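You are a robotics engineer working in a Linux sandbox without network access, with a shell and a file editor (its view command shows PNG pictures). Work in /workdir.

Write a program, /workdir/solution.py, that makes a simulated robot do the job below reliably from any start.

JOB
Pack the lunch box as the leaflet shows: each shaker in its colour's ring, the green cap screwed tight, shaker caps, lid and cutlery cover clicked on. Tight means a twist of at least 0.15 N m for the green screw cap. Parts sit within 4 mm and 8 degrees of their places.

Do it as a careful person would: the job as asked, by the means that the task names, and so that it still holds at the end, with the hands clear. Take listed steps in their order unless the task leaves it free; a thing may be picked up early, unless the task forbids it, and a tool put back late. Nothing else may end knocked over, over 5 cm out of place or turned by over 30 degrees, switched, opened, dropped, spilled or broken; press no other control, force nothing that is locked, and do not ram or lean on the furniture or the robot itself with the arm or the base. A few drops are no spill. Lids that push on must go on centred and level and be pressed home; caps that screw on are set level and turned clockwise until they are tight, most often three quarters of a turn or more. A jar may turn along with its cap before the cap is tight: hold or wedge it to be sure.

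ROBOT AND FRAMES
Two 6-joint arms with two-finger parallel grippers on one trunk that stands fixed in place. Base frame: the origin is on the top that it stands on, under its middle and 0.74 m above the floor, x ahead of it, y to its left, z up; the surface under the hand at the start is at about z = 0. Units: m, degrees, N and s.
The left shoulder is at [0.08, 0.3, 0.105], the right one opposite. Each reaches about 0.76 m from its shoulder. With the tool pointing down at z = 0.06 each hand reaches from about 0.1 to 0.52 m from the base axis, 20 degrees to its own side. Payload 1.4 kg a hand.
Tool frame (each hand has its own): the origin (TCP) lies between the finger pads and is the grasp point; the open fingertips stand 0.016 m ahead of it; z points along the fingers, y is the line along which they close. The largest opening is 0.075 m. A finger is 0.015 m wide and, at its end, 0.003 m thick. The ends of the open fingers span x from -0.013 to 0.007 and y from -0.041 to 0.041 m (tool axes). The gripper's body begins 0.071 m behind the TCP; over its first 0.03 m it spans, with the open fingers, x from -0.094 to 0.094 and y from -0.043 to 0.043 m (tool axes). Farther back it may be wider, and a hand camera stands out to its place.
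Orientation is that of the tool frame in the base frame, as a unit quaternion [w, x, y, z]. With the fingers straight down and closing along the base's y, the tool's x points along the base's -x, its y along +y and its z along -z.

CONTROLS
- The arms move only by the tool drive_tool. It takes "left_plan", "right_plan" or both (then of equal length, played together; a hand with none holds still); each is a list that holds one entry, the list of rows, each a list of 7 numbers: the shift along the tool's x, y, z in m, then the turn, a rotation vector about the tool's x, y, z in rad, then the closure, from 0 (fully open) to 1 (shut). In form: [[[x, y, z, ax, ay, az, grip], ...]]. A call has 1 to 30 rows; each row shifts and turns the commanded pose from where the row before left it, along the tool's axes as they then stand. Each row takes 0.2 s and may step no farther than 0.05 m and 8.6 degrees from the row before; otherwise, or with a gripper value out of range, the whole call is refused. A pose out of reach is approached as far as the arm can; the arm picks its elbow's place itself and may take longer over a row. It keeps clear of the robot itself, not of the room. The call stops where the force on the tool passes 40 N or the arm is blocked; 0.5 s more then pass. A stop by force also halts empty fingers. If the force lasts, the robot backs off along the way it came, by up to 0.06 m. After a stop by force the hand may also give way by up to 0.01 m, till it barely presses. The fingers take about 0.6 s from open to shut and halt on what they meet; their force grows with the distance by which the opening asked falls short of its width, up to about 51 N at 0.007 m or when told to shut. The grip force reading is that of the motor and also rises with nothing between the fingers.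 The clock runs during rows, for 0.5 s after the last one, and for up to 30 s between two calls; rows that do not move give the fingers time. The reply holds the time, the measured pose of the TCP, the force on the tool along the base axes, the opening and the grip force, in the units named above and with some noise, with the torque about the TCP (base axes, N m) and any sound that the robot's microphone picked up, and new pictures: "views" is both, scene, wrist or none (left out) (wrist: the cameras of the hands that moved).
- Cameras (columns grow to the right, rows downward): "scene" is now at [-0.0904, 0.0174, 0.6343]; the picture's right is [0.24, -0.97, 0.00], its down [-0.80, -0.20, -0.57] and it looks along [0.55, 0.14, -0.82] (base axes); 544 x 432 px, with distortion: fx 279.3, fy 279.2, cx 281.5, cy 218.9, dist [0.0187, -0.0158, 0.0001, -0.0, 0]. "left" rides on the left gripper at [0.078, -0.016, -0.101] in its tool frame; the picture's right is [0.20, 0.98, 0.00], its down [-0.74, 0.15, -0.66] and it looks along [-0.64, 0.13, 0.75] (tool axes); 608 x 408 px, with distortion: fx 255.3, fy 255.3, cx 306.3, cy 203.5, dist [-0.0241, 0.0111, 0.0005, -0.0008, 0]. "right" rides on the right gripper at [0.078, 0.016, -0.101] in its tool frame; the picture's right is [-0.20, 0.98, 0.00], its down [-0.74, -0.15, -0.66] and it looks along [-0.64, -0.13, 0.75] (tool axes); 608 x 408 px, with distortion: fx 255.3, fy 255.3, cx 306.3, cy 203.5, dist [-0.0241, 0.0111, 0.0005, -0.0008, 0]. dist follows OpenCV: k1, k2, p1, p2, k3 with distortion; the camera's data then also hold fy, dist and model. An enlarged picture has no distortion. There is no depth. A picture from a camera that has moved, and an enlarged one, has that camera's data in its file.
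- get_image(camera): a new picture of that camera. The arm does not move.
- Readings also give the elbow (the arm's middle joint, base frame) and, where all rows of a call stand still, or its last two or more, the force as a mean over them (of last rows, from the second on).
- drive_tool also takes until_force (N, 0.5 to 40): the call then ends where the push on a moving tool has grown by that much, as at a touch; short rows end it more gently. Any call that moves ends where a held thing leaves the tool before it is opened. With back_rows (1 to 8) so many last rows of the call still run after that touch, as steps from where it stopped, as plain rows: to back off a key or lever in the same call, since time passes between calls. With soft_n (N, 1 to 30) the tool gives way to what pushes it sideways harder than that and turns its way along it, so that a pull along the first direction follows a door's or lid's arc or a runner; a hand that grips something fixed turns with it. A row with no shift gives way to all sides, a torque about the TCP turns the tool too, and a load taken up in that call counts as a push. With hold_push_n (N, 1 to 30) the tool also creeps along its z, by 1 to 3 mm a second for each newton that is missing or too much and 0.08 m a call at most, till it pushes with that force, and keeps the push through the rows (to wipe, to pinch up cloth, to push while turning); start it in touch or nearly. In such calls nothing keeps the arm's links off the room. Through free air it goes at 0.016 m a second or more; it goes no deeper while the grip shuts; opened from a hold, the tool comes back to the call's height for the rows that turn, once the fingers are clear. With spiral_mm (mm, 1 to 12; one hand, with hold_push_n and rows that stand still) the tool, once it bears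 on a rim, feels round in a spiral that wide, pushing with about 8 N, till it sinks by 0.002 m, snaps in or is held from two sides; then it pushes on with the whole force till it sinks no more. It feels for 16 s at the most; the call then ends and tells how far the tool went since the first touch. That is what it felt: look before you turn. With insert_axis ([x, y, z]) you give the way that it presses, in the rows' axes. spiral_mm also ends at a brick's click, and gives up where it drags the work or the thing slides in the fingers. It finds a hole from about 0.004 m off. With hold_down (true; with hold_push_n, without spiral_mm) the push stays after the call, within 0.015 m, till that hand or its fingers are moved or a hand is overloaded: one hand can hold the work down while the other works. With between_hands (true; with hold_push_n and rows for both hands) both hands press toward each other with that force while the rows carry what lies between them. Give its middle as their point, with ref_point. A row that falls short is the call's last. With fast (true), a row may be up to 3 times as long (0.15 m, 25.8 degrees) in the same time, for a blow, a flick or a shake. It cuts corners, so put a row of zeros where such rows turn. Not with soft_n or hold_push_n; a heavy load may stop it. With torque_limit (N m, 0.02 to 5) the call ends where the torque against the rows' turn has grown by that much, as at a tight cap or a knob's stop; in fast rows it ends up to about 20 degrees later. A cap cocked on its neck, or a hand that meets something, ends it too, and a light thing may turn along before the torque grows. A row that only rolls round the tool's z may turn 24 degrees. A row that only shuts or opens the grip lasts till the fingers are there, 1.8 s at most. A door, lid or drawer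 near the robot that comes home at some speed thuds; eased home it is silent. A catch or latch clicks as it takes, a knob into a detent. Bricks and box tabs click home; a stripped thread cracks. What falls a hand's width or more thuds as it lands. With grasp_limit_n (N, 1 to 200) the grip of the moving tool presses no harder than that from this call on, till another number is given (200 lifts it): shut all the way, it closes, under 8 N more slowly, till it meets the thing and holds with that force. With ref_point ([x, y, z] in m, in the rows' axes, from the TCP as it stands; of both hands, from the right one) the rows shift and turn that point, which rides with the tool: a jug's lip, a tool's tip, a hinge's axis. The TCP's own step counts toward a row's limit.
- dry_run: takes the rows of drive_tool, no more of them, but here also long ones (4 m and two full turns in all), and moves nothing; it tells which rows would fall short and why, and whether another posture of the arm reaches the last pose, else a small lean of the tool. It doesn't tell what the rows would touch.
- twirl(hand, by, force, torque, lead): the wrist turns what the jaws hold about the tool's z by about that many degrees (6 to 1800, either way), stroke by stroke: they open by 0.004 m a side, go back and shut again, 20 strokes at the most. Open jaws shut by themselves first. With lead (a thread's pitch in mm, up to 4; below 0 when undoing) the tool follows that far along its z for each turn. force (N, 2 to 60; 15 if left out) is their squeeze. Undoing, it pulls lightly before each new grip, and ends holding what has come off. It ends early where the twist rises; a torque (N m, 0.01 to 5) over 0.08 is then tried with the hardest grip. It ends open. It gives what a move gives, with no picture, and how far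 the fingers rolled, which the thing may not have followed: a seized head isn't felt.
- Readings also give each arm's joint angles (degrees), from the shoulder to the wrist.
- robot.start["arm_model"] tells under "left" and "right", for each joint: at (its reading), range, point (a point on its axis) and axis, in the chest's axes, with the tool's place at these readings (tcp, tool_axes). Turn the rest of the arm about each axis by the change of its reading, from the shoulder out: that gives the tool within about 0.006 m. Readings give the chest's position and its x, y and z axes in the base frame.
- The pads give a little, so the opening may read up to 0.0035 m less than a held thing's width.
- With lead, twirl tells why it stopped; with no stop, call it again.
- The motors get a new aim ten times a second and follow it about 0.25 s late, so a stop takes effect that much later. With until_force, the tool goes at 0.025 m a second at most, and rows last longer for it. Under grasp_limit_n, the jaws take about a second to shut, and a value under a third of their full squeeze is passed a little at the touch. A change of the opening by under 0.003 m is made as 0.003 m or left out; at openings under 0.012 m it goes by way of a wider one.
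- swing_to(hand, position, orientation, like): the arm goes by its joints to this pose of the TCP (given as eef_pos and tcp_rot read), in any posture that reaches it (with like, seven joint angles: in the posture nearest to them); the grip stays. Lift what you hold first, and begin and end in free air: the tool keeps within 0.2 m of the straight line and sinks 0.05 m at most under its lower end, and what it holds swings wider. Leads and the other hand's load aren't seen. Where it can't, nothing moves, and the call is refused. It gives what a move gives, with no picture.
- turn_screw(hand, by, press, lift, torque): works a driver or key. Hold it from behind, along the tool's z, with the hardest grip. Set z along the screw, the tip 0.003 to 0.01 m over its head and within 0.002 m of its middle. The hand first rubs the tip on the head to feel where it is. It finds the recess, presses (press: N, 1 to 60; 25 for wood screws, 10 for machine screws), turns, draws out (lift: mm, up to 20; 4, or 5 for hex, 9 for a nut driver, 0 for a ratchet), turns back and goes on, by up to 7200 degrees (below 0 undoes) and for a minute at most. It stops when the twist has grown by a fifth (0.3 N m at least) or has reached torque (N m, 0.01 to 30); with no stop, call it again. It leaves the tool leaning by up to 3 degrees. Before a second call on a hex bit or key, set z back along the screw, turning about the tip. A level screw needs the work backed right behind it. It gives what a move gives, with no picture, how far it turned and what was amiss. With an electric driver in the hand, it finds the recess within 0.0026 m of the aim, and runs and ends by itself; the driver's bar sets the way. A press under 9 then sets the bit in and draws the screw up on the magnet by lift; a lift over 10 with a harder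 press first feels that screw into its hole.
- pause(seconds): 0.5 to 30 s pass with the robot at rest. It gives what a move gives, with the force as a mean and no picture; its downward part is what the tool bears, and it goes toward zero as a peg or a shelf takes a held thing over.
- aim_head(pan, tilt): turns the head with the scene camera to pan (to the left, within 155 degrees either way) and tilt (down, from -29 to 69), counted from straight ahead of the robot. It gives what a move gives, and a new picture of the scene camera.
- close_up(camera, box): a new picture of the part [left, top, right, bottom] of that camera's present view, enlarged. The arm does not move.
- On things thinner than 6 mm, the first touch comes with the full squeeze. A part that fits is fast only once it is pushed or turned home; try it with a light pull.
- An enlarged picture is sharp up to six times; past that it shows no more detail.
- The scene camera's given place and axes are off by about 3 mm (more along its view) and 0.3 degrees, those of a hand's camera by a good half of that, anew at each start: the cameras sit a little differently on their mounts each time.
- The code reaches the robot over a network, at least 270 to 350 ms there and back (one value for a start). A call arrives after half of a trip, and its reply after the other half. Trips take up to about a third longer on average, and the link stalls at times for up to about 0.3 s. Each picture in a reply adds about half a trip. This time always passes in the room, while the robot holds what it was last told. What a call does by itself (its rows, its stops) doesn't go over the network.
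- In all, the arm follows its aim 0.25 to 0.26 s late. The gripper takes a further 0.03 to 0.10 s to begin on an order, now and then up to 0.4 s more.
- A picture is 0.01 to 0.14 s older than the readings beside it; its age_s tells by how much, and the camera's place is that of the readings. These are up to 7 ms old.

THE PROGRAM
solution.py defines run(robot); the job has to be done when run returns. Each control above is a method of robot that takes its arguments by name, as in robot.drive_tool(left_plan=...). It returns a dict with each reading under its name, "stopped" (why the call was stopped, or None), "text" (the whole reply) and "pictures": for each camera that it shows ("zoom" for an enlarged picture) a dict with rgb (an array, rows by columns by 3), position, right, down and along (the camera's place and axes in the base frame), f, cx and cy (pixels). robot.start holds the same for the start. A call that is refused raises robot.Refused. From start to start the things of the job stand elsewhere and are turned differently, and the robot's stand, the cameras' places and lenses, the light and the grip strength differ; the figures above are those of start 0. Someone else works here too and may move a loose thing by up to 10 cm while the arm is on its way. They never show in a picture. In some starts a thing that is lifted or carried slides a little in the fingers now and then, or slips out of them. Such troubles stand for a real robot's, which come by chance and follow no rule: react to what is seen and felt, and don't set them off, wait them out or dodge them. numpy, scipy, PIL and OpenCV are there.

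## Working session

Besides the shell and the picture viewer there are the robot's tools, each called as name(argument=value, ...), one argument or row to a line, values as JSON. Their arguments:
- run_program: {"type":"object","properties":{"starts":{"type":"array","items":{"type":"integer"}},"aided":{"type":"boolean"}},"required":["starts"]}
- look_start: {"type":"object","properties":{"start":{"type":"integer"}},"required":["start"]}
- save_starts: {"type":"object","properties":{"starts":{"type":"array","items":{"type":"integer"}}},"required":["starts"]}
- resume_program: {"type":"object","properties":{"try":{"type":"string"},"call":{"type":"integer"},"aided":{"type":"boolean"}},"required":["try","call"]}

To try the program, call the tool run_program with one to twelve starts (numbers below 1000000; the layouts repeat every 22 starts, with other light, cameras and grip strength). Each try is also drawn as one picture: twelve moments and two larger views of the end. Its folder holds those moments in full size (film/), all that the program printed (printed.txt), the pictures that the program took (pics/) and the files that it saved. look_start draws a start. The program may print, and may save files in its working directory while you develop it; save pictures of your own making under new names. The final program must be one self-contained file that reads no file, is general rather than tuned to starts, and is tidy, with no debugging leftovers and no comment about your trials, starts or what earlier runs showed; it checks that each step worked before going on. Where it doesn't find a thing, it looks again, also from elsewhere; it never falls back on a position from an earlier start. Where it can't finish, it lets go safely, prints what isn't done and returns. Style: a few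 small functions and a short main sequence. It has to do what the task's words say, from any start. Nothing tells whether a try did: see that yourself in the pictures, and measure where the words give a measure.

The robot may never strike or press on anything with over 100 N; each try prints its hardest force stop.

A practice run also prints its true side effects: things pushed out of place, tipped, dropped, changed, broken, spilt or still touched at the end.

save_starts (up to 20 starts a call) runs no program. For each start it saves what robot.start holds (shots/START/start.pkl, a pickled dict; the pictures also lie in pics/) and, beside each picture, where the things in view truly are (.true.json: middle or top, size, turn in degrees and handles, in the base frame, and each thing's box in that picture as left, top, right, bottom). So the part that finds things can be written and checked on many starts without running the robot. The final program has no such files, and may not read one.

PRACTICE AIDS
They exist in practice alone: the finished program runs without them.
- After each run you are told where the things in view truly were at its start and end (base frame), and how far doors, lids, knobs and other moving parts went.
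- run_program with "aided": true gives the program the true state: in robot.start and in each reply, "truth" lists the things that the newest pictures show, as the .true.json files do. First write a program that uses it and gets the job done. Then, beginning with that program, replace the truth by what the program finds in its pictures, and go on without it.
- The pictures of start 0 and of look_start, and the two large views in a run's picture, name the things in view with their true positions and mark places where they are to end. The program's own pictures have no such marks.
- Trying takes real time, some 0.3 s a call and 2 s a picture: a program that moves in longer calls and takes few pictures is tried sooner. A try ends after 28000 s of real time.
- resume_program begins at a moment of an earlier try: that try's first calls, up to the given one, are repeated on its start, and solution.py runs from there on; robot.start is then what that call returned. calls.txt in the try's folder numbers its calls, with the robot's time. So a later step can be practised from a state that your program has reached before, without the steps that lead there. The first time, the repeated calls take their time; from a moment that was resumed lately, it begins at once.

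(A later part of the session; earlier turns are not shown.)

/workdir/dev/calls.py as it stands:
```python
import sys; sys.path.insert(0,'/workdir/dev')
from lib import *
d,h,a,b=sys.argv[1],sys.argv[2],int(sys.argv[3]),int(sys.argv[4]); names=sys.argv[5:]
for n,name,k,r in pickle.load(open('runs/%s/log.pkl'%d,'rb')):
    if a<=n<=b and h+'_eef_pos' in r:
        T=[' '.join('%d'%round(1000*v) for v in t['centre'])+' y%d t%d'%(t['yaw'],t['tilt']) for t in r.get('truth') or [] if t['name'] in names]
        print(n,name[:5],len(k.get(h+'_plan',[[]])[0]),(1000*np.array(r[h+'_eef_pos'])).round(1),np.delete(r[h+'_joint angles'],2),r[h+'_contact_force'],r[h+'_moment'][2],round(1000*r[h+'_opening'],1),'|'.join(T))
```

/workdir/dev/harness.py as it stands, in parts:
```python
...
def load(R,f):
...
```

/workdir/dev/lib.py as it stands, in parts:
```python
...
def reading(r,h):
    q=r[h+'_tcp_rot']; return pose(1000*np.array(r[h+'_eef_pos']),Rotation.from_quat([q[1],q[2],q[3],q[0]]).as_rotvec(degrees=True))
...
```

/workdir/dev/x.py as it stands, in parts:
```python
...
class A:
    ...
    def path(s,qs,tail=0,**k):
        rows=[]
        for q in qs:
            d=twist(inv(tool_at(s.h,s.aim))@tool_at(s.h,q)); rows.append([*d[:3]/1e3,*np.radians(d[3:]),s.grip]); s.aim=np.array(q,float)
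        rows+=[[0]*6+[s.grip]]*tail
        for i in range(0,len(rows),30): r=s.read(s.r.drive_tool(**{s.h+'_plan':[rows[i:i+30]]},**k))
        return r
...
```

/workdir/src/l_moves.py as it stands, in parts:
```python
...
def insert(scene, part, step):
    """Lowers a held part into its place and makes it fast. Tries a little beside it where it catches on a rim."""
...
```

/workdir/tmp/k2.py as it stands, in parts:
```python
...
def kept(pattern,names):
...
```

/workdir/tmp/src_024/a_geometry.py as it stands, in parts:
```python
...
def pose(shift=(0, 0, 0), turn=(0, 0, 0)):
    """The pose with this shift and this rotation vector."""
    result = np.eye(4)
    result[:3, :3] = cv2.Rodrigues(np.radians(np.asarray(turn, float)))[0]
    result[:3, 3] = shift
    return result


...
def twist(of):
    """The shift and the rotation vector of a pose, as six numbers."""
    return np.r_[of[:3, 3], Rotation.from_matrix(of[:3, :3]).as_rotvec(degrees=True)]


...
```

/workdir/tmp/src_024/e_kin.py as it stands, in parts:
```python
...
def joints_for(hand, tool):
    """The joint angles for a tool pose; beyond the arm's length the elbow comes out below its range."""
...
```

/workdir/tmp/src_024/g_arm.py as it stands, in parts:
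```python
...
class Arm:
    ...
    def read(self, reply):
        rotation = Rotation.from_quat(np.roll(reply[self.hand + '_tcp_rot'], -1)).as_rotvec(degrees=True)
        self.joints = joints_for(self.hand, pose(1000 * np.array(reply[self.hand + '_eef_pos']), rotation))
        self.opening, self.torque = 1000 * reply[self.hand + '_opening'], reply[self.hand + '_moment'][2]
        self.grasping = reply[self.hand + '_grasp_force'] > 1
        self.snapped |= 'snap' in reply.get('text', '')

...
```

```bash
cd /workdir; cat src/d_fit.py src/i_route.py
```

```text
# ---------------------------------------------------------------- pictures and outline fitting

TINT_AXES = np.float32([[1 / 3, 1 / 3, 1 / 3], [1, -1, 0], [0, -1, 1]])


def tints(rgb):
    """Log brightness, log red over green and log blue over green: light and exposure only add to these."""
    return np.log(np.float32(rgb) + 6) @ TINT_AXES.T


class View:
    """A picture without distortion, with its camera's pose and what of the robot may hide things in it."""

    def __init__(self, picture):
        self.focal = np.array([picture['f'], picture.get('fy', picture['f'])])
        self.centre = np.array([picture['cx'], picture['cy']])
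        self.lens = np.array([[self.focal[0], 0, self.centre[0]], [0, self.focal[1], self.centre[1]], [0, 0, 1]])
        self.rgb = picture['rgb']
        if picture.get('dist') is not None:
            self.rgb = cv2.undistort(self.rgb, self.lens, np.array(picture['dist'], float))
        self.size = np.array(self.rgb.shape[1::-1])
        self.smooth = cv2.GaussianBlur(np.float32(self.rgb), (0, 0), 0.7)
        axes = Rotation.from_matrix(np.c_[picture['right'], picture['down'], picture['along']])
        self.pose = pose(1000 * np.array(picture['position']), axes.as_rotvec(degrees=True))
        self.screens, self._likeness = [], {}

    @cached_property
    def tint(self):
        """The picture's tints less that of the table, which is found as the one that explains most wood and paper."""
        whole = tints(self.smooth)
        ground = self.at_height(np.mgrid[:self.size[1]:8, :self.size[0]:8].transpose(1, 2, 0)[..., ::-1], 0)
        near = norm(ground - (250, 150, 0), axis=2) < 800
        tint = whole[::8, ::8][near | (near.mean() < 0.1)]
        guesses = np.mgrid[0.02:0.33:0.02, -0.5:-0.19:0.02].reshape(2, -1).T
        bare, paper = (cdist(guesses + offset, tint[:, 1:]) < 0.05 for offset in ((0, 0), (-0.1, 0.19)))
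        best = ((bare.sum(1) + 0.8 * paper.sum(1) + 20) * np.exp(-50 * ((guesses - (0.18, -0.33)) ** 2).sum(1))).argmax()
        wood = np.r_[np.median(tint[:, 0]) + 0.3, guesses[best]]
        near = tint[(norm(tint[:, 1:] - wood[1:], axis=1) < 0.06) & (tint[:, 0] > wood[0] - 1)]
        return whole - np.float32(np.median(near, 0) if len(near) > 100 else wood)

    def likeness(self, colour):
        """A picture of how well each pixel matches a colour, from 0 to 100."""
        if colour not in self._likeness:
            tint, spread = np.float32(COLOURS[colour])
            off = cv2.transform(np.square((self.tint - tint) / spread), np.ones((1, 3)))
            self._likeness[colour] = np.int16(100 / (1 + (off / 6) ** 3))
        return self._likeness[colour]

    def shows(self, colour, points):
        """How well the picture matches a colour at rows of points, from 0 to 1; -1 outside the picture."""
        local = cv2.transform(np.float32(points), self.lens @ inv(self.pose)[:3])
        depth = np.maximum(local[..., 2], 1e-3)
        found = cv2.remap(self.likeness(colour), local[..., 0] / depth, local[..., 1] / depth, cv2.INTER_NEAREST, borderValue=-100)
        return found / np.float32(100)

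    @property
    def eye(self):
        return self.pose[:3, 3]

    def pixels(self, points):
        local = carried(inv(self.pose), points)
        return local[..., :2] / np.maximum(local[..., 2:], 1e-3) * self.focal + self.centre

    def rays(self, pixels):
        flat = (np.asarray(pixels, float) - self.centre) / self.focal
        rays = np.concatenate([flat, np.ones_like(flat[..., :1])], -1) @ self.pose[:3, :3].T
        return rays / norm(rays, axis=-1, keepdims=True)

    def at_height(self, pixels, z):
        rays = self.rays(pixels)
        return self.eye + rays * (z - self.eye[2]) / np.minimum(rays[..., 2:], -1e-3)

    def inside(self, pixels, margin=4):
        return ((pixels > margin) & (pixels < self.size - 1 - margin)).all(-1)

    def crop(self, points):
        """The box in the picture to enlarge for these points."""
        pixels = np.clip(self.pixels(points), 0, self.size)
        half = self.size * np.clip((np.ptp(pixels, axis=0) + 24) / self.size, 1 / 6, 1).max() / 2
        middle = np.clip((pixels.min(0) + pixels.max(0)) / 2, half, self.size - half)
        return [int(edge) for edge in np.r_[middle - half, middle + half]]

    def sample(self, pixels):
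        pixels = np.float32(pixels)
        return cv2.remap(self.smooth, pixels[..., 0], pixels[..., 1], cv2.INTER_LINEAR, borderMode=cv2.BORDER_REPLICATE)


class Outline:
    """The points on a body's edges that a view should show, and the change of colour expected across each."""

    def __init__(self, view, solids, at, others=(), most=500):
        self.view = view
        points, along = self._edge_points(solids, at, most)
        pixels = view.pixels(carried(at, points))
        across = (view.pixels(carried(at, points + 0.1 * along)) - pixels)[:, ::-1] * (1, -1)
        across /= norm(across, axis=1, keepdims=True) + 1e-9
        depth = norm(carried(at, points) - view.eye, axis=1)
        gap = np.maximum(1.5, 0.4 * view.focal[0] / depth)[:, None]
        rays = view.rays(np.r_[pixels - gap * across, pixels, pixels + gap * across])
        traced = cast([(solids, at), *others, *view.screens], view.eye, rays)
        reach, colour, normal = (np.array(np.split(part, 3)) for part in traced)
        reach = np.minimum(reach, 1e4)
        seam = (colour[0] == colour[2]) & ((normal[0] * normal[2]).sum(1) > 0.95) & (abs(reach[0] - reach[2]) < 4)
        keep = (reach[1] > depth - 1.5) & ~seam & (colour != 'robot').all(0)
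        self.points, self.across, self.origin = points[keep], across[keep], pixels[keep]
        self.change = np.array([np.subtract(COLOURS[b][0], COLOURS[a][0]) for a, b in colour[::2, keep].T]).reshape(-1, 3)
        self.change[:, 0] = np.sign(self.change[:, 0]) * np.maximum(abs(self.change[:, 0]) - 0.7, 0) / 2
        self.coloured = norm(self.change, axis=1) > 0.1

    def _edge_points(self, solids, at, most):
        view, eye = self.view, carried(inv(at), self.view.eye)
        start, end, first, second = np.concatenate([solid.edges for solid in solids]).transpose(1, 0, 2)
        horizon = ((start - eye) * first).sum(1) * ((start - eye) * second).sum(1) < 0
        keep = horizon | ((first * second).sum(1) < 0.8)
        start, way = start[keep], (end - start)[keep]
        length = np.r_[0, norm(way, axis=1).cumsum()]
        mark = np.linspace(0, length[-1], 8 * most + 2)[1:-1]
        edge = np.searchsorted(length, mark) - 1
        along = way[edge] / norm(way[edge], axis=1, keepdims=True)
        points = start[edge] + along * (mark - length[edge])[:, None]
        shown = np.flatnonzero(view.inside(view.pixels(carried(at, points))))
        apart = 2.5 * norm(eye) / view.focal[0] / (mark[1] - mark[0])
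        shown = shown[::int(max(len(shown) / most, apart, 0.5) + 0.5)]
        return points[shown], along[shown]

    def search(self, span):
        """Looks across each edge point. Gives the offsets (pixels) and strengths of the likely edges there."""
        pitch = max(1.0, span / 16)
        steps = np.arange(-np.ceil(span / pitch) - 4, np.ceil(span / pitch) + 5) * pitch
        line = self.origin[:, None] + steps[:, None] * self.across[:, None]
        side = self.across[:, None, ::-1] * (1.2, -1.2)
        colours = (self.view.sample(line) + self.view.sample(line + side) + self.view.sample(line - side)) / 3
        profile = tints(colours)
        slope, contrast = (norm(values[:, 4:-2] - values[:, 2:-4], axis=2) for values in (colours, profile))
        before, peak, after = slope[:, :-2], slope[:, 1:-1], slope[:, 2:]
        offset = steps[4:-4] + pitch * np.clip((after - before) / (2 * (2 * peak - before - after) + 1e-6), -0.5, 0.5)
        strength = ((peak >= before) & (peak > after)) * (1 - 1 / (1 + (contrast[:, 1:-1] / 0.07) ** 2))
        step = (profile[:, 6:-2] + profile[:, 7:-1] - profile[:, 2:-6] - profile[:, 1:-7]) / 2
        match = np.einsum('psc,pc->ps', step, self.change) / ((self.change ** 2).sum(1, keepdims=True) + 1e-6)
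        return offset, strength * np.where(self.coloured[:, None], np.clip(2.5 * match - 0.2, 0.03, 1), 0.5)

    def misses(self, at):
        """How far each point lies across its edge from where the search began, and how that goes with the pose."""
        tried = [at] + [at @ pose(d[:3], d[3:]) for d in 0.01 * np.eye(6)]
        across = ((self.view.pixels([carried(t, self.points) for t in tried]) - self.origin) * self.across).sum(2)
        return across[0], (across[1:] - across[0]).T / 0.01


class Fit:
    """Fits a body's pose to its edges in some views.

    `loose` says how far the body may have shifted and turned from the guess, about the pose `pivot` if one is
    given, and `span` how far to look for edges. `score` is the share of colour edges that the pictures bear out,
    `doubt` what is left uncertain."""

    def __init__(self, views, solids, guess, loose, span, others=(), pivot=None, most=500):
        self.guess, self.pose = guess, guess
        self.score, self.count, self.doubt = 0.0, 0, np.maximum(loose, 1e-3)
        lever = np.eye(4) if pivot is None else inv(pivot) @ guess
        seen = np.array([twist(lever @ pose(d[:3], d[3:]) @ inv(lever)) for d in 0.01 * np.eye(6)]) / 0.01 / self.doubt
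        self.prior = seen @ seen.T
        for wide in (span, span / 2.5, span / 8):
            self.outlines = [Outline(view, solids, self.pose, others, most) for view in views]
            self.outlines = [outline for outline in self.outlines if len(outline.points) > 5]
            if not self.outlines:
                return
            scales = [self._scale(outline) for outline in self.outlines]
            found = [outline.search(max(wide * s, 4)) for outline, s in zip(self.outlines, scales)]
            for window in wide * np.array([0.6, 0.4, 0.28, 0.2]):
                self._step(found, scales, window, wide == span)
        self._rate(found, scales)

    def _scale(self, outline):
        """Pixels to the millimetre."""
        return outline.view.focal[0] / np.median(norm(carried(self.pose, outline.points) - outline.view.eye, axis=1))

    def _step(self, found, scales, within, coarse):
        weight = self.prior
        pull = -weight @ twist(inv(self.guess) @ self.pose)
        for outline, (offset, strength), scale in zip(self.outlines, found, scales):
            now, slope = outline.misses(self.pose)
            miss, window = offset - now[:, None], max(within * scale, 0.9)
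            belief = strength * np.exp(-0.5 * (miss / window) ** 2)
            belief *= np.where(outline.coloured, 1, 0.3 if coarse else 1)[:, None] / (belief.sum(1, keepdims=True) + 0.15)
            trust = min(30 / len(now), 1) / max(min(window, 2.5), 0.25 * scale) ** 2
            weight = weight + trust * slope.T @ (slope * belief.sum(1, keepdims=True))
            pull = pull + trust * slope.T @ (belief * miss).sum(1)
        step = np.linalg.solve(weight, pull)
        self.pose, self.doubt = self.pose @ pose(step[:3], step[3:]), np.sqrt(np.diag(inv(weight)))

    def _rate(self, found, scales):
        borne, coloured = [], []
        for outline, (offset, strength), scale in zip(self.outlines, found, scales):
            close = abs(offset - outline.misses(self.pose)[0][:, None]) < max(1.3, 0.7 * scale)
            borne.append(np.minimum((strength * close).max(1) / 0.4, 1))
            coloured.append(outline.coloured)
        borne, coloured = np.concatenate(borne), np.concatenate(coloured)
        self.count = len(borne)
        self.score = np.average(borne, weights=np.where(coloured, 1, 0.15))
# ---------------------------------------------------------------- ways for the arms

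TUCKED = np.array([-75, -15, 75, 75, 90, 0.0])
PARKED = np.array([-145, 50, 30, 80, 90, 0.0])


def held_by(scene, arm):
    return next((part for part in scene.parts.values() if part.carrier is arm), None)


def other_arm(scene, arm):
    return scene.arms[1 - scene.arms.index(arm)]


def slack(joints):
    """How far joint angles are from the ends of their ranges."""
    return np.minimum(joints - LOWEST, HIGHEST - joints).min(-1)


def leeway(arm, joints, opening):
    """How much room a posture has before the robot's guard, as reckoned and as met with."""
    return min([crowding(joints, opening)] + [2 * abs(joints - refused).max() - 16 for refused in arm.refused])


def ease(arm, tool, opening=WIDEST):
    """How far a pose of the tool is from all limits of the arm, in about degrees."""
    joints = arm.solve(tool)
    spare = slack(joints)
    return spare if spare < 0 else min(spare, leeway(arm, joints, opening) / 2 + 1.5)


def room(scene, tools, points, margins, *but):
    """For each of some poses: how far points that ride with it keep from everything but the parts named."""
    tools = np.array(tools)
    placed = points @ tools[:, :3, :3].transpose(0, 2, 1) + tools[:, None, :3, 3]
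    return clearance(placed, margins, scene.bodies(*but) + [(STAND, np.eye(4))])


def outfit(scene, arm):
    """Points all over a hand and its load, and how far to keep things from each."""
    points, margins = hand_points(arm.hand, arm.gape)
    held = held_by(scene, arm)
    load = carried(held.offset, held.kind.hem) if held else np.zeros((0, 3))
    return np.r_[points, load], np.r_[margins, np.zeros(len(load))]


def pinch(scene, arm, path):
    """By how much the hand and its load lack room along a path of joint angles: in all, and at the worst."""
    postures = np.concatenate([np.linspace(start, end, int(abs(end - start).max() / 3) + 2) for start, end in zip(path, path[1:])])
    tools = np.array([arm.tool(joints) for joints in postures])
    gaps = np.minimum(room(scene, tools, *outfit(scene, arm), held_by(scene, arm)), [leeway(arm, joints, arm.gape) + 15 for joints in postures])
    gone = np.r_[0, norm(np.diff(tools[:, :3, 3], axis=0), axis=1).cumsum()]
    needed = np.minimum(np.minimum(gaps[0] + 0.1 * gone, gaps[-1] + 0.1 * (gone[-1] - gone)), 18) - 2
    lack = np.maximum(needed - gaps, 0)
    return lack @ lack, lack.max()


def posture_for(arm, tool):
    return np.clip(arm.solve(tool), LOWEST + 2, HIGHEST - 2)


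def raised(arm, joints, height, radius):
    """A posture like this one, with the tool at least so high and at most so far out."""
    tool = arm.tool(joints)
    out = tool[:2, 3] - foot(arm.hand)[:2]
    return posture_for(arm, shift(*out * min(radius / norm(out) - 1, 0), max(height - tool[2, 3], 0)) @ tool)


def route(scene, arm, joints):
    """A clear path to a posture, without its end: up, over and down, and bent at random for as long as that helps."""
    ends, tried, chance = (arm.goal, joints), [], np.random.default_rng(0)
    hang, far = outfit(scene, arm)[0][:, 2].max(), apart(*map(arm.tool, ends)) > 100
    for height, radius in product((0, 60, 85, 115, 160, 210)[int(far):], (np.inf, 330)):
        first, last = ([raised(arm, end, height + hang, out) for out in (np.inf, radius)] for end in ends)
        vias = [*first, (first[1] + last[1]) / 2, *last[::-1]]
        tried.append((pinch(scene, arm, [ends[0], *vias, ends[1]]), vias))
        if tried[-1][0][0] == 0:
            return vias
    lack, vias = min(tried, key=lambda item: item[0])
    for which in chance.integers(len(vias), size=300):
        if lack[1] > 2:
            tool = arm.tool(vias[which])
            tool = pose(tool[:3, 3] + chance.normal(0, 18, 3), (0, 0, chance.normal(0, 15))) @ shift(*-tool[:3, 3]) @ tool
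            bent = [*vias[:which], posture_for(arm, tool), *vias[which + 1:]]
            lack, vias = min((lack, vias), (pinch(scene, arm, [ends[0], *bent, ends[1]]), bent), key=lambda item: item[0])
    if lack[1] > 12:
        raise Trouble(f'there is no clear way for the {arm.hand} arm')
    return vias


def stow(scene, arm, posture=TUCKED):
    """Takes an arm out of the way."""
    if abs(arm.goal - posture).max() > 5:
        near, far = (np.r_[max(joints[0], -130), TUCKED[1:]] for joints in (arm.goal, posture))
        arm.follow([*route(scene, arm, near), near, far, posture])


def travel(scene, arm, tool, within=np.inf, onward=SINK):
    """Takes an arm's tool to a pose in free air, from which it is to go on in some direction."""
    stow(scene, other_arm(scene, arm))
    if arm.goal[0] < PARKED[0] + 5:
        stow(scene, arm)
    joints = arm.solve(tool)
    if slack(joints) < -1:
        raise Trouble(f'the {arm.hand} arm cannot reach that far')
    arm.land(tool, within, route(scene, arm, joints) if abs(joints - arm.goal).max() > 3 else (), onward)
```

```bash
cd /workdir; python3 dev/calls.py 024_start57 left 99 124 'long divider' 'lunch box' | cut -c1-210; python3 dev/mont.py 2 0.6 runs/024_start57/fits/103_6_long_divider.jpg runs/024_start57/fits/108_9_long_divider.jpg runs/024_start57/fits/118_0_long_divider.jpg runs/024_start57/fits/122_3_long_divider.jpg
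```

```text
99 drive 6 [488.2 422.3  46.9] [-10.8  39.4  69.2  71.2  88.7 -94.6] [-0.1, -0.8, 0.6] -0.03 20.4 162 515 21 y-46 t0|489 422 24 y-83 t0
100 drive 4 [489.7 422.3  43.1] [-10.8  39.4  70.   69.9  88.7 -94.6] [-0.1, 0.5, 1.1] -0.01 20.4 162 515 21 y-46 t0|489 422 24 y-83 t0
101 drive 1 [490.5 422.3  41.3] [-10.7  39.6  70.1  69.6  88.7 -94.6] [-0.7, 0.1, 1.4] -0.04 20.4 162 515 21 y-46 t0|489 422 24 y-83 t0
102 drive 2 [489.9 422.5  40. ] [-10.7  39.6  70.4  69.4  88.7 -94.6] [-1.2, -0.1, 2.9] -0.04 2.4 162 515 21 y-46 t0|488 422 24 y-83 t0
104 drive 6 [488.4 421.7  81.8] [-10.7  39.4  61.1  79.2  88.7 -94.5] [-2.9, -0.1, -1.4] -0.03 2.4 162 515 21 y-46 t0|487 422 65 y-83 t0
105 drive 30 [160.8 514.7  94.6] [-74.3  -3.4 114.8  68.   89.5  58.8] [1.6, 1.7, 0.5] -0.03 2.4 162 515 21 y-46 t0|159 515 73 y134 t1
106 drive 6 [162.1 514.5  85.9] [-74.4  -2.5 116.1  66.4  89.   58.9] [0.7, -0.2, -0.3] 0.02 2.4 162 515 21 y-46 t0|161 515 64 y134 t2
109 drive 5 [161.7 514.9 120.5] [-74.4  -3.4 109.   74.3  89.1  59. ] [0.8, -0.2, -0.6] 0.01 2.4 162 515 21 y-46 t0|160 516 98 y135 t1
110 drive 23 [276.  398.5 119.2] [-25.9   1.6 104.2  73.8  88.7   3. ] [0.2, 1.1, 0.7] -0.04 2.4 162 515 21 y-46 t0|276 400 102 y30 t1
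111 drive 23 [273.8 397.3  35.3] [-25.9   5.1 120.2  54.6  88.8   2.9] [0.3, 0.6, 6.2] -0.07 2.4 162 515 21 y-46 t0|275 398 18 y30 t1
112 drive 2 [273.5 397.3  35.8] [-26.    5.  120.1  54.7  88.7   2.9] [-0.8, 0.2, 1.8] 0.0 2.4 162 515 21 y-46 t0|275 398 18 y30 t1
113 drive 2 [273.8 397.1  35.8] [-25.9   5.  120.1  54.7  88.7   2.9] [-0.1, -1.0, 0.3] -0.02 13.6 162 515 21 y-46 t0|275 398 18 y30 t1
114 drive 1 [271.5 396.2  37.7] [-25.8   4.8 119.9  55.5  88.8   2.9] [0.4, 0.0, -2.4] 0.03 13.6 162 515 21 y-46 t0|275 398 18 y30 t0
115 drive 3 [273.4 397.7  36.1] [-26.    5.  120.   54.8  88.8   2.8] [-0.2, 0.5, 1.2] 0.04 13.6 162 515 21 y-46 t0|275 398 18 y30 t0
116 drive 2 [272.9 397.4  34.3] [-26.    5.  120.5  54.4  88.8   2.8] [0.6, -0.8, 0.6] 0.02 13.6 162 515 21 y-46 t0|275 398 18 y30 t0
117 drive 2 [273.2 397.7  34. ] [-26.    5.1 120.5  54.3  88.8   2.8] [0.8, 0.2, 4.7] 0.02 2.4 162 515 21 y-46 t0|275 398 18 y30 t1
119 drive 7 [274.  397.5  86.6] [-25.8   2.  111.3  66.5  88.9   3. ] [-0.7, 0.5, -1.2] 0.0 2.4 162 515 21 y-46 t0|275 399 70 y30 t0
120 drive 23 [161.2 514.6  89.6] [-74.6  -2.7 115.5  67.1  88.9  57.9] [1.7, 1.0, 1.1] 0.05 2.4 162 515 21 y-46 t0|159 515 70 y134 t1
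123 drive 5 [160.7 513.6 122.6] [-74.5  -3.7 108.8  74.7  89.1  58.1] [0.6, 0.2, -2.3] 0.03 2.4 162 515 21 y-46 t0|158 516 102 y134 t1
124 drive 23 [275.4 398.  118.4] [-25.8   1.6 104.5  73.6  88.8   3. ] [-1.0, 0.2, 0.8] -0.03 2.4 162 515 21 y-46 t0|276 400 102 y30 t1
```

View /workdir/tmp/a.png

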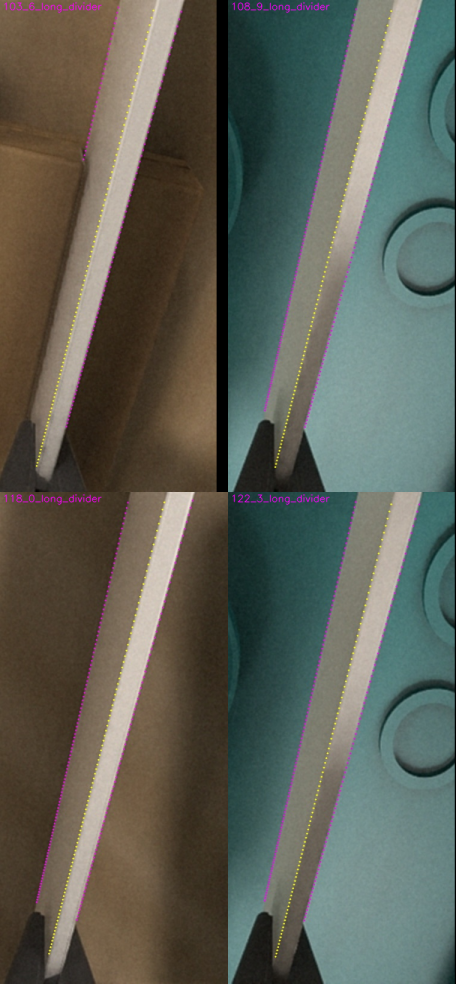

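```bash
cd /workdir; cat > tmp/cmp.py <<'E'
import sys; sys.path.insert(0,'/workdir/dev')
from lib import *
K=pickle.load(open('runs/%s/kept.pkl'%sys.argv[1],'rb'))
L={n:r for n,_,_,r in pickle.load(open('runs/%s/log.pkl'%sys.argv[1],'rb'))}
ims=[]
for k in K[:int(sys.argv[2])]:
    v=k['view']; n=k['n']; h=k['hand']
    print(n,k['name'],'cam in tool',twist(inv(k['tool'])@v['pose']).round(2),'open',round(v['opening'],1),[L[m].get(h+'_eef_pos') for m in (n-2,n-1,n)], v['focal'].round(),v['centre'].round())
    ims.append(v['rgb'][:, :, ::-1])
cv2.imwrite('tmp/a.png',np.vstack([np.hstack(ims[i:i+2]) for i in range(0,len(ims)-1,2)]))
E
python3 tmp/cmp.py 024_start57 4
```

```text
103 long divider cam in tool [ 75.99 -15.27 -99.24 -34.3  -28.09  74.64] open 2.4 [[0.4905, 0.4223, 0.0413], [0.4899, 0.4225, 0.04], None] [594. 594.] [252. 440.]
108 long divider cam in tool [ 76.5  -14.28 -98.97 -34.43 -27.98  74.8 ] open 2.4 [[0.1621, 0.5145, 0.0859], None, None] [594. 594.] [252. 440.]
118 long divider cam in tool [ 77.06 -15.61 -99.24 -34.35 -27.91  74.65] open 2.4 [[0.2729, 0.3974, 0.0343], [0.2732, 0.3977, 0.034], None] [594. 594.] [252. 440.]
122 long divider cam in tool [ 76.67 -14.71 -98.15 -34.65 -28.02  74.62] open 2.4 [[0.1612, 0.5146, 0.0896], None, None] [594. 594.] [252. 440.]
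```

View /workdir/tmp/a.png

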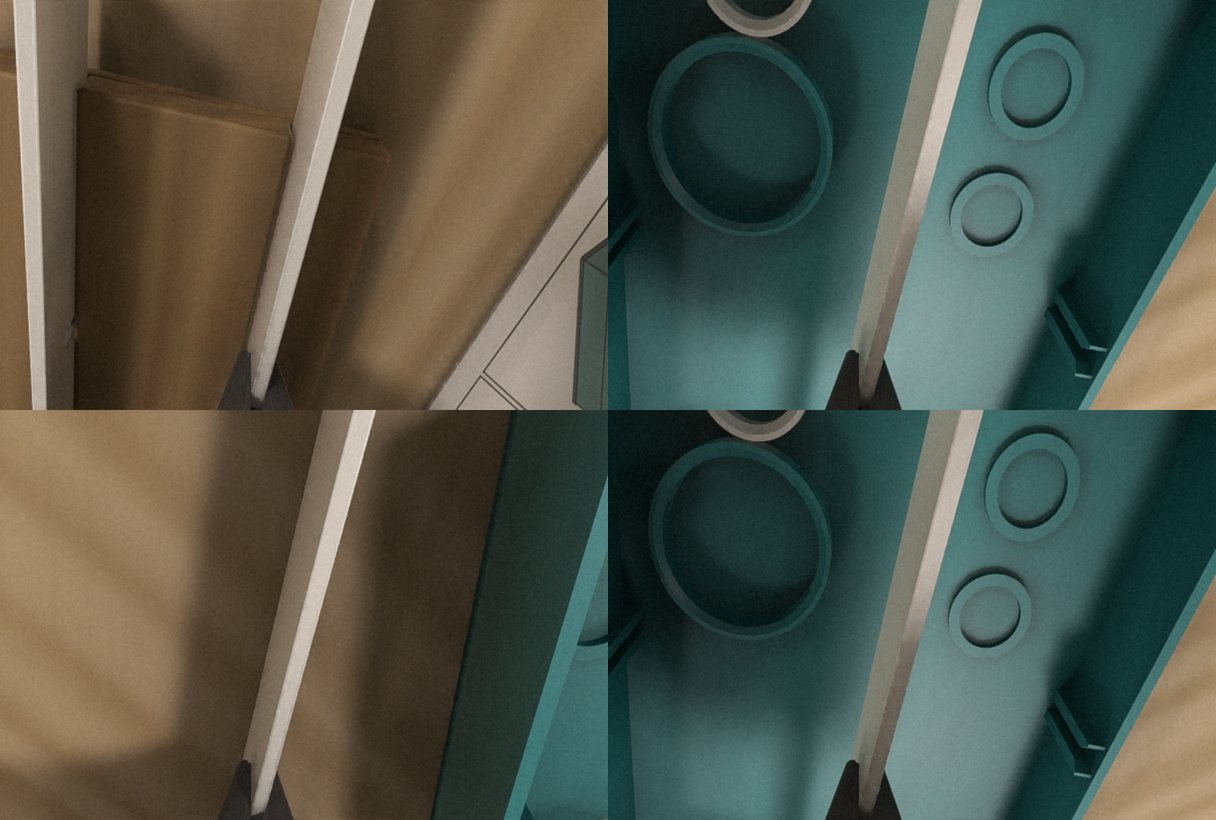

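```bash
cd /workdir; ls runs/024_start57/pics | head -20; ls runs/024_start57/pics | wc -l; cat runs/024_start57/pics/$(ls runs/024_start57/pics | grep json | sed -n 70p); sed -n 100,126p runs/024_start57/calls.txt | cut -c1-140; python3 - <<'E'
import pickle
for n,name,k,r in pickle.load(open('/workdir/runs/024_start57/log.pkl','rb')):
    if n in (106,107,108): print(n,name,{a:(b if a!='truth' else 0) for a,b in r.items()})
E
```

```text
000_left.json
000_left.png
000_right.json
000_right.png
000_scene.json
000_scene.png
009_scene.json
009_scene.png
010_zoom.json
010_zoom.png
011_zoom.json
011_zoom.png
012_scene.json
012_scene.png
013_zoom.json
013_zoom.png
014_zoom.json
014_zoom.png
015_scene.json
015_scene.png
246
{"position": [0.2125, 0.3475, 0.1355], "right": [-0.6471, 0.7618, -0.0294], "down": [0.5646, 0.5048, 0.653], "along": [0.5123, 0.406, -0.7567], "f": 593.6, "cx": 251.9, "cy": 440.5, "age_s": 0.045}100 285.9 s drive_tool
101 287.2 s drive_tool
102 288.6 s drive_tool
103 289.2 s close_up
104 291.5 s drive_tool
105 298.4 s drive_tool
106 300.5 s drive_tool
107 300.8 s get_image
108 301.6 s close_up
109 305.2 s drive_tool
110 310.6 s drive_tool
111 316.1 s drive_tool
112 317.4 s drive_tool
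113 318.9 s drive_tool
114 319.9 s drive_tool
115 321.4 s drive_tool
116 322.7 s drive_tool
117 324.2 s drive_tool
118 324.6 s close_up
119 327.1 s drive_tool
120 332.7 s drive_tool
121 333.1 s get_image
122 333.9 s close_up
123 337.5 s drive_tool
124 343.0 s drive_tool
125 348.5 s drive_tool
126 349.8 s drive_tool
106 drive_tool {'stopped': None, 'text': "time: 300.5\nleft_eef_pos: [0.1621, 0.5145, 0.0859]\nleft_tcp_rot: [0.0, 0.918, -0.396, 0.008]\nleft_contact_force: [0.7, -0.2, -0.3]\nleft_moment: [-0.04, -0.04, 0.02]\nleft_opening: 0.0024\nleft_grasp_force: 50.9\nleft_joint angles: [-74.4, -2.5, 0.0, 116.1, 66.4, 89.0, 58.9]\nleft_elbow: [0.0619, 0.3079, 0.369]\nright_eef_pos: [0.1291, -0.5584, 0.3415]\nright_tcp_rot: [0.317, 0.566, 0.723, -0.237]\nright_contact_force: [1.0, -0.3, 0.7]\nright_moment: [-0.03, -0.02, -0.04]\nright_opening: 0.0752\nright_grasp_force: 0.0\nright_joint angles: [-75.6, -16.1, 0.0, 74.3, 75.2, 89.4, 0.8]\nright_elbow: [0.0471, -0.2479, 0.359]\nleft joints allow a turn about the tool's z of: [190.0, -60.0]\nchest position: [0.0001, -0.0001, 0.105]\nchest axes: [[1.0, 0.0, 0.0], [0.0, 1.0, 0.0], [0.0, 0.0, 1.0]]\nhead pan, tilt: [31.2, 55.0]", 'time': 300.5, 'left_eef_pos': [0.1621, 0.5145, 0.0859], 'left_tcp_rot': [0.0, 0.918, -0.396, 0.008], 'left_contact_force': [0.7, -0.2, -0.3], 'left_moment': [-0.04, -0.04, 0.02], 'left_opening': 0.0024, 'left_grasp_force': 50.9, 'left_joint angles': [-74.4, -2.5, 0.0, 116.1, 66.4, 89.0, 58.9], 'left_elbow': [0.0619, 0.3079, 0.369], 'right_eef_pos': [0.1291, -0.5584, 0.3415], 'right_tcp_rot': [0.317, 0.566, 0.723, -0.237], 'right_contact_force': [1.0, -0.3, 0.7], 'right_moment': [-0.03, -0.02, -0.04], 'right_opening': 0.0752, 'right_grasp_force': 0.0, 'right_joint angles': [-75.6, -16.1, 0.0, 74.3, 75.2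, 89.4, 0.8], 'right_elbow': [0.0471, -0.2479, 0.359], "left joints allow a turn about the tool's z of": [190.0, -60.0], 'chest position': [0.0001, -0.0001, 0.105], 'chest axes': [[1.0, 0.0, 0.0], [0.0, 1.0, 0.0], [0.0, 0.0, 1.0]], 'head pan, tilt': [31.2, 55.0], 'truth': 0}
107 get_image {'stopped': None, 'text': 'taken', 'taken': '', 'truth': 0}
108 close_up {'stopped': None, 'text': '2.33 times; it has an f, cx and cy of its own', '2.33 times; it has an f, cx and cy of its own': '', 'truth': 0}
```

```bash
cd /workdir; cat > tmp/creep.py <<'E'
import sys; sys.path.insert(0,'/workdir/dev')
from lib import *
import json
np.set_printoptions(linewidth=200,suppress=True)
def campose(f):
    p=json.load(open(f)); return pose(1000*np.array(p['position']),Rotation.from_matrix(np.c_[p['right'],p['down'],p['along']]).as_rotvec(degrees=True))
for d in sys.argv[1:]:
    d='runs/'+d; log=pickle.load(open(d+'/log.pkl','rb'))
    T={int(l.split()[0]):float(l.split()[1]) for l in open(d+'/calls.txt') if l.split()[0].isdigit()}
    rows=[];last={};prev={}; idle=[]
    for n,name,k,r in log:
        for h in ('left','right'):
            if h+'_eef_pos' in r:
                if h+'_plan' in k or k.get('hand')==h: last[h]=(n,reading(r,h)); prev.pop(h,None); fresh=1
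                elif h in last and n-last[h][0]<=2: idle.append(np.r_[T[n]-T[last[h][0]],joints_for(h,reading(r,h))-joints_for(h,last[h][1])])
        h=k.get('camera')
        if h in last:
            f=glob.glob(d+'/pics/%03d_*.json'%n)
            if not f: continue
            c=campose(f[0]); rows.append((n,h,T[n]-T[last[h][0]],inv(last[h][1])@c,prev.get(h),c)); prev[h]=c
    for h in ('left','right'):
        R=[r for r in rows if r[1]==h]
        X=np.array([twist(inv(R[0][3])@r[3]) for r in R]); X-=np.median(X,0)
        print(d,h,len(R),'cam vs reading rms',X.std(0).round(2),'max',abs(X).max(0).round(2))
        Y=np.array([twist(inv(r[4])@r[5]) for r in R if r[4] is not None])
        if len(Y): print('   pic to pic rms',Y.std(0).round(2),len(Y))
    idle=np.array(idle); print(' idle joints rms',idle[:,1:].std(0).round(2),len(idle))
E
python3 tmp/creep.py 024_start57 024_start32 024_start24 024_start23 023_start25
```

```text
runs/024_start57 left 16 cam vs reading rms [172.16 118.63  85.22  30.71  57.17  86.97] max [313.93 300.89 159.53  96.73 109.49 165.95]
runs/024_start57 right 4 cam vs reading rms [ 85.91 129.62  32.65  15.41  30.17  68.88] max [128.14 193.08  56.33  29.53  62.99 133.35]
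 idle joints rms [0.1  0.24 0.85 0.41 0.14 0.06] 13
runs/024_start32 left 16 cam vs reading rms [142.99 205.83 129.55  24.73  59.8   73.87] max [253.14 543.3  240.16  71.04 108.46 127.37]
runs/024_start32 right 8 cam vs reading rms [179.78 100.05 122.97  26.53  67.39  56.97] max [312.71 208.54 207.89  41.44 155.14 115.18]
 idle joints rms [0.08 0.2  0.74 0.36 0.09 0.07] 25
runs/024_start24 left 16 cam vs reading rms [221.13 167.32 155.59  32.72  72.23  57.92] max [383.5  589.23 384.34  76.69 111.91  92.4 ]
runs/024_start24 right 5 cam vs reading rms [184.04 108.19  93.06  18.74  25.62  56.13] max [317.21 187.85 184.03  27.85  50.02 128.89]
 idle joints rms [0.06 0.2  0.67 0.32 0.11 0.08] 23
runs/024_start23 left 20 cam vs reading rms [207.84 186.9  113.11  20.41  58.85  85.01] max [422.09 446.36 260.6   66.15 130.75 150.19]
runs/024_start23 right 5 cam vs reading rms [129.56  62.26 145.4   15.03  30.64  20.43] max [255.24 119.86 268.6   21.72  50.35  35.7 ]
 idle joints rms [0.1  0.41 0.88 0.57 0.17 0.1 ] 20
runs/023_start25 left 18 cam vs reading rms [181.43 116.75 223.23  16.78  61.64  60.45] max [376.93 295.29 708.52  38.02 124.34 161.55]
runs/023_start25 right 2 cam vs reading rms [12.27 25.71 20.43 34.83 17.27 78.9 ] max [12.27 25.71 20.43 34.83 17.27 78.9 ]
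 idle joints rms [0.08 0.2  0.69 0.14 0.11 0.09] 19
```

```bash
cd /workdir; python3 - <<'E'
s=open('tmp/creep.py').read()
s=s.replace("    rows=[];","    F=sorted(f for f in glob.glob(d+'/pics/*.json') if '/000_' not in f and 'true' not in f); N=[n for n,name,k,r in log if name in('get_image','close_up','aim_head')]; print(len(F),len(N)); F=dict(zip(N,F))\n    rows=[];")
s=s.replace("f=glob.glob(d+'/pics/%03d_*.json'%n)","f=[F[n]]")
open('tmp/creep.py','w').write(s)
E
python3 tmp/creep.py 024_start57 024_start32 024_start24 024_start23 023_start25
```

```text
120 120
runs/024_start57 left 71 cam vs reading rms [0.42 0.37 0.42 0.14 0.1  0.11] max [0.98 1.22 1.31 0.41 0.3  0.41]
   pic to pic rms [0.08 0.1  0.15 0.04 0.02 0.01] 16
runs/024_start57 right 12 cam vs reading rms [0.38 0.49 0.3  0.12 0.09 0.08] max [0.71 1.22 0.67 0.28 0.17 0.18]
 idle joints rms [0.1  0.24 0.85 0.41 0.14 0.06] 13
135 135
runs/024_start32 left 63 cam vs reading rms [0.41 0.47 0.49 0.13 0.11 0.08] max [1.4  1.36 1.24 0.44 0.31 0.24]
   pic to pic rms [0.1  0.1  0.11 0.02 0.02 0.01] 11
runs/024_start32 right 49 cam vs reading rms [0.54 0.46 0.47 0.13 0.07 0.06] max [1.46 1.46 1.21 0.31 0.21 0.16]
   pic to pic rms [0.14 0.08 0.09 0.01 0.01 0.01] 8
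 idle joints rms [0.08 0.2  0.74 0.36 0.09 0.07] 25
163 163
runs/024_start24 left 108 cam vs reading rms [0.41 0.41 0.29 0.11 0.09 0.1 ] max [1.14 1.37 0.93 0.52 0.29 0.27]
   pic to pic rms [0.06 0.12 0.1  0.02 0.04 0.03] 18
runs/024_start24 right 12 cam vs reading rms [0.34 0.5  0.45 0.13 0.07 0.08] max [0.73 1.   1.   0.4  0.17 0.2 ]
 idle joints rms [0.06 0.2  0.67 0.32 0.11 0.08] 23
155 155
runs/024_start23 left 101 cam vs reading rms [0.32 0.45 0.45 0.11 0.1  0.1 ] max [1.26 1.75 1.4  0.53 0.39 0.37]
   pic to pic rms [0.06 0.05 0.08 0.01 0.01 0.01] 19
runs/024_start23 right 31 cam vs reading rms [0.59 0.44 0.38 0.11 0.11 0.1 ] max [1.36 1.43 1.12 0.25 0.24 0.22]
   pic to pic rms [0.04 0.05 0.04 0.   0.02 0.01] 6
 idle joints rms [0.1  0.41 0.88 0.57 0.17 0.1 ] 20
144 144
runs/023_start25 left 109 cam vs reading rms [0.43 0.51 0.37 0.11 0.09 0.11] max [2.29 3.17 1.08 0.25 0.33 0.6 ]
   pic to pic rms [0.08 0.05 0.09 0.01 0.01 0.01] 19
runs/023_start25 right 12 cam vs reading rms [0.44 0.38 0.33 0.11 0.06 0.08] max [1.01 0.89 0.75 0.21 0.14 0.18]
 idle joints rms [0.08 0.2  0.69 0.14 0.11 0.09] 19
```

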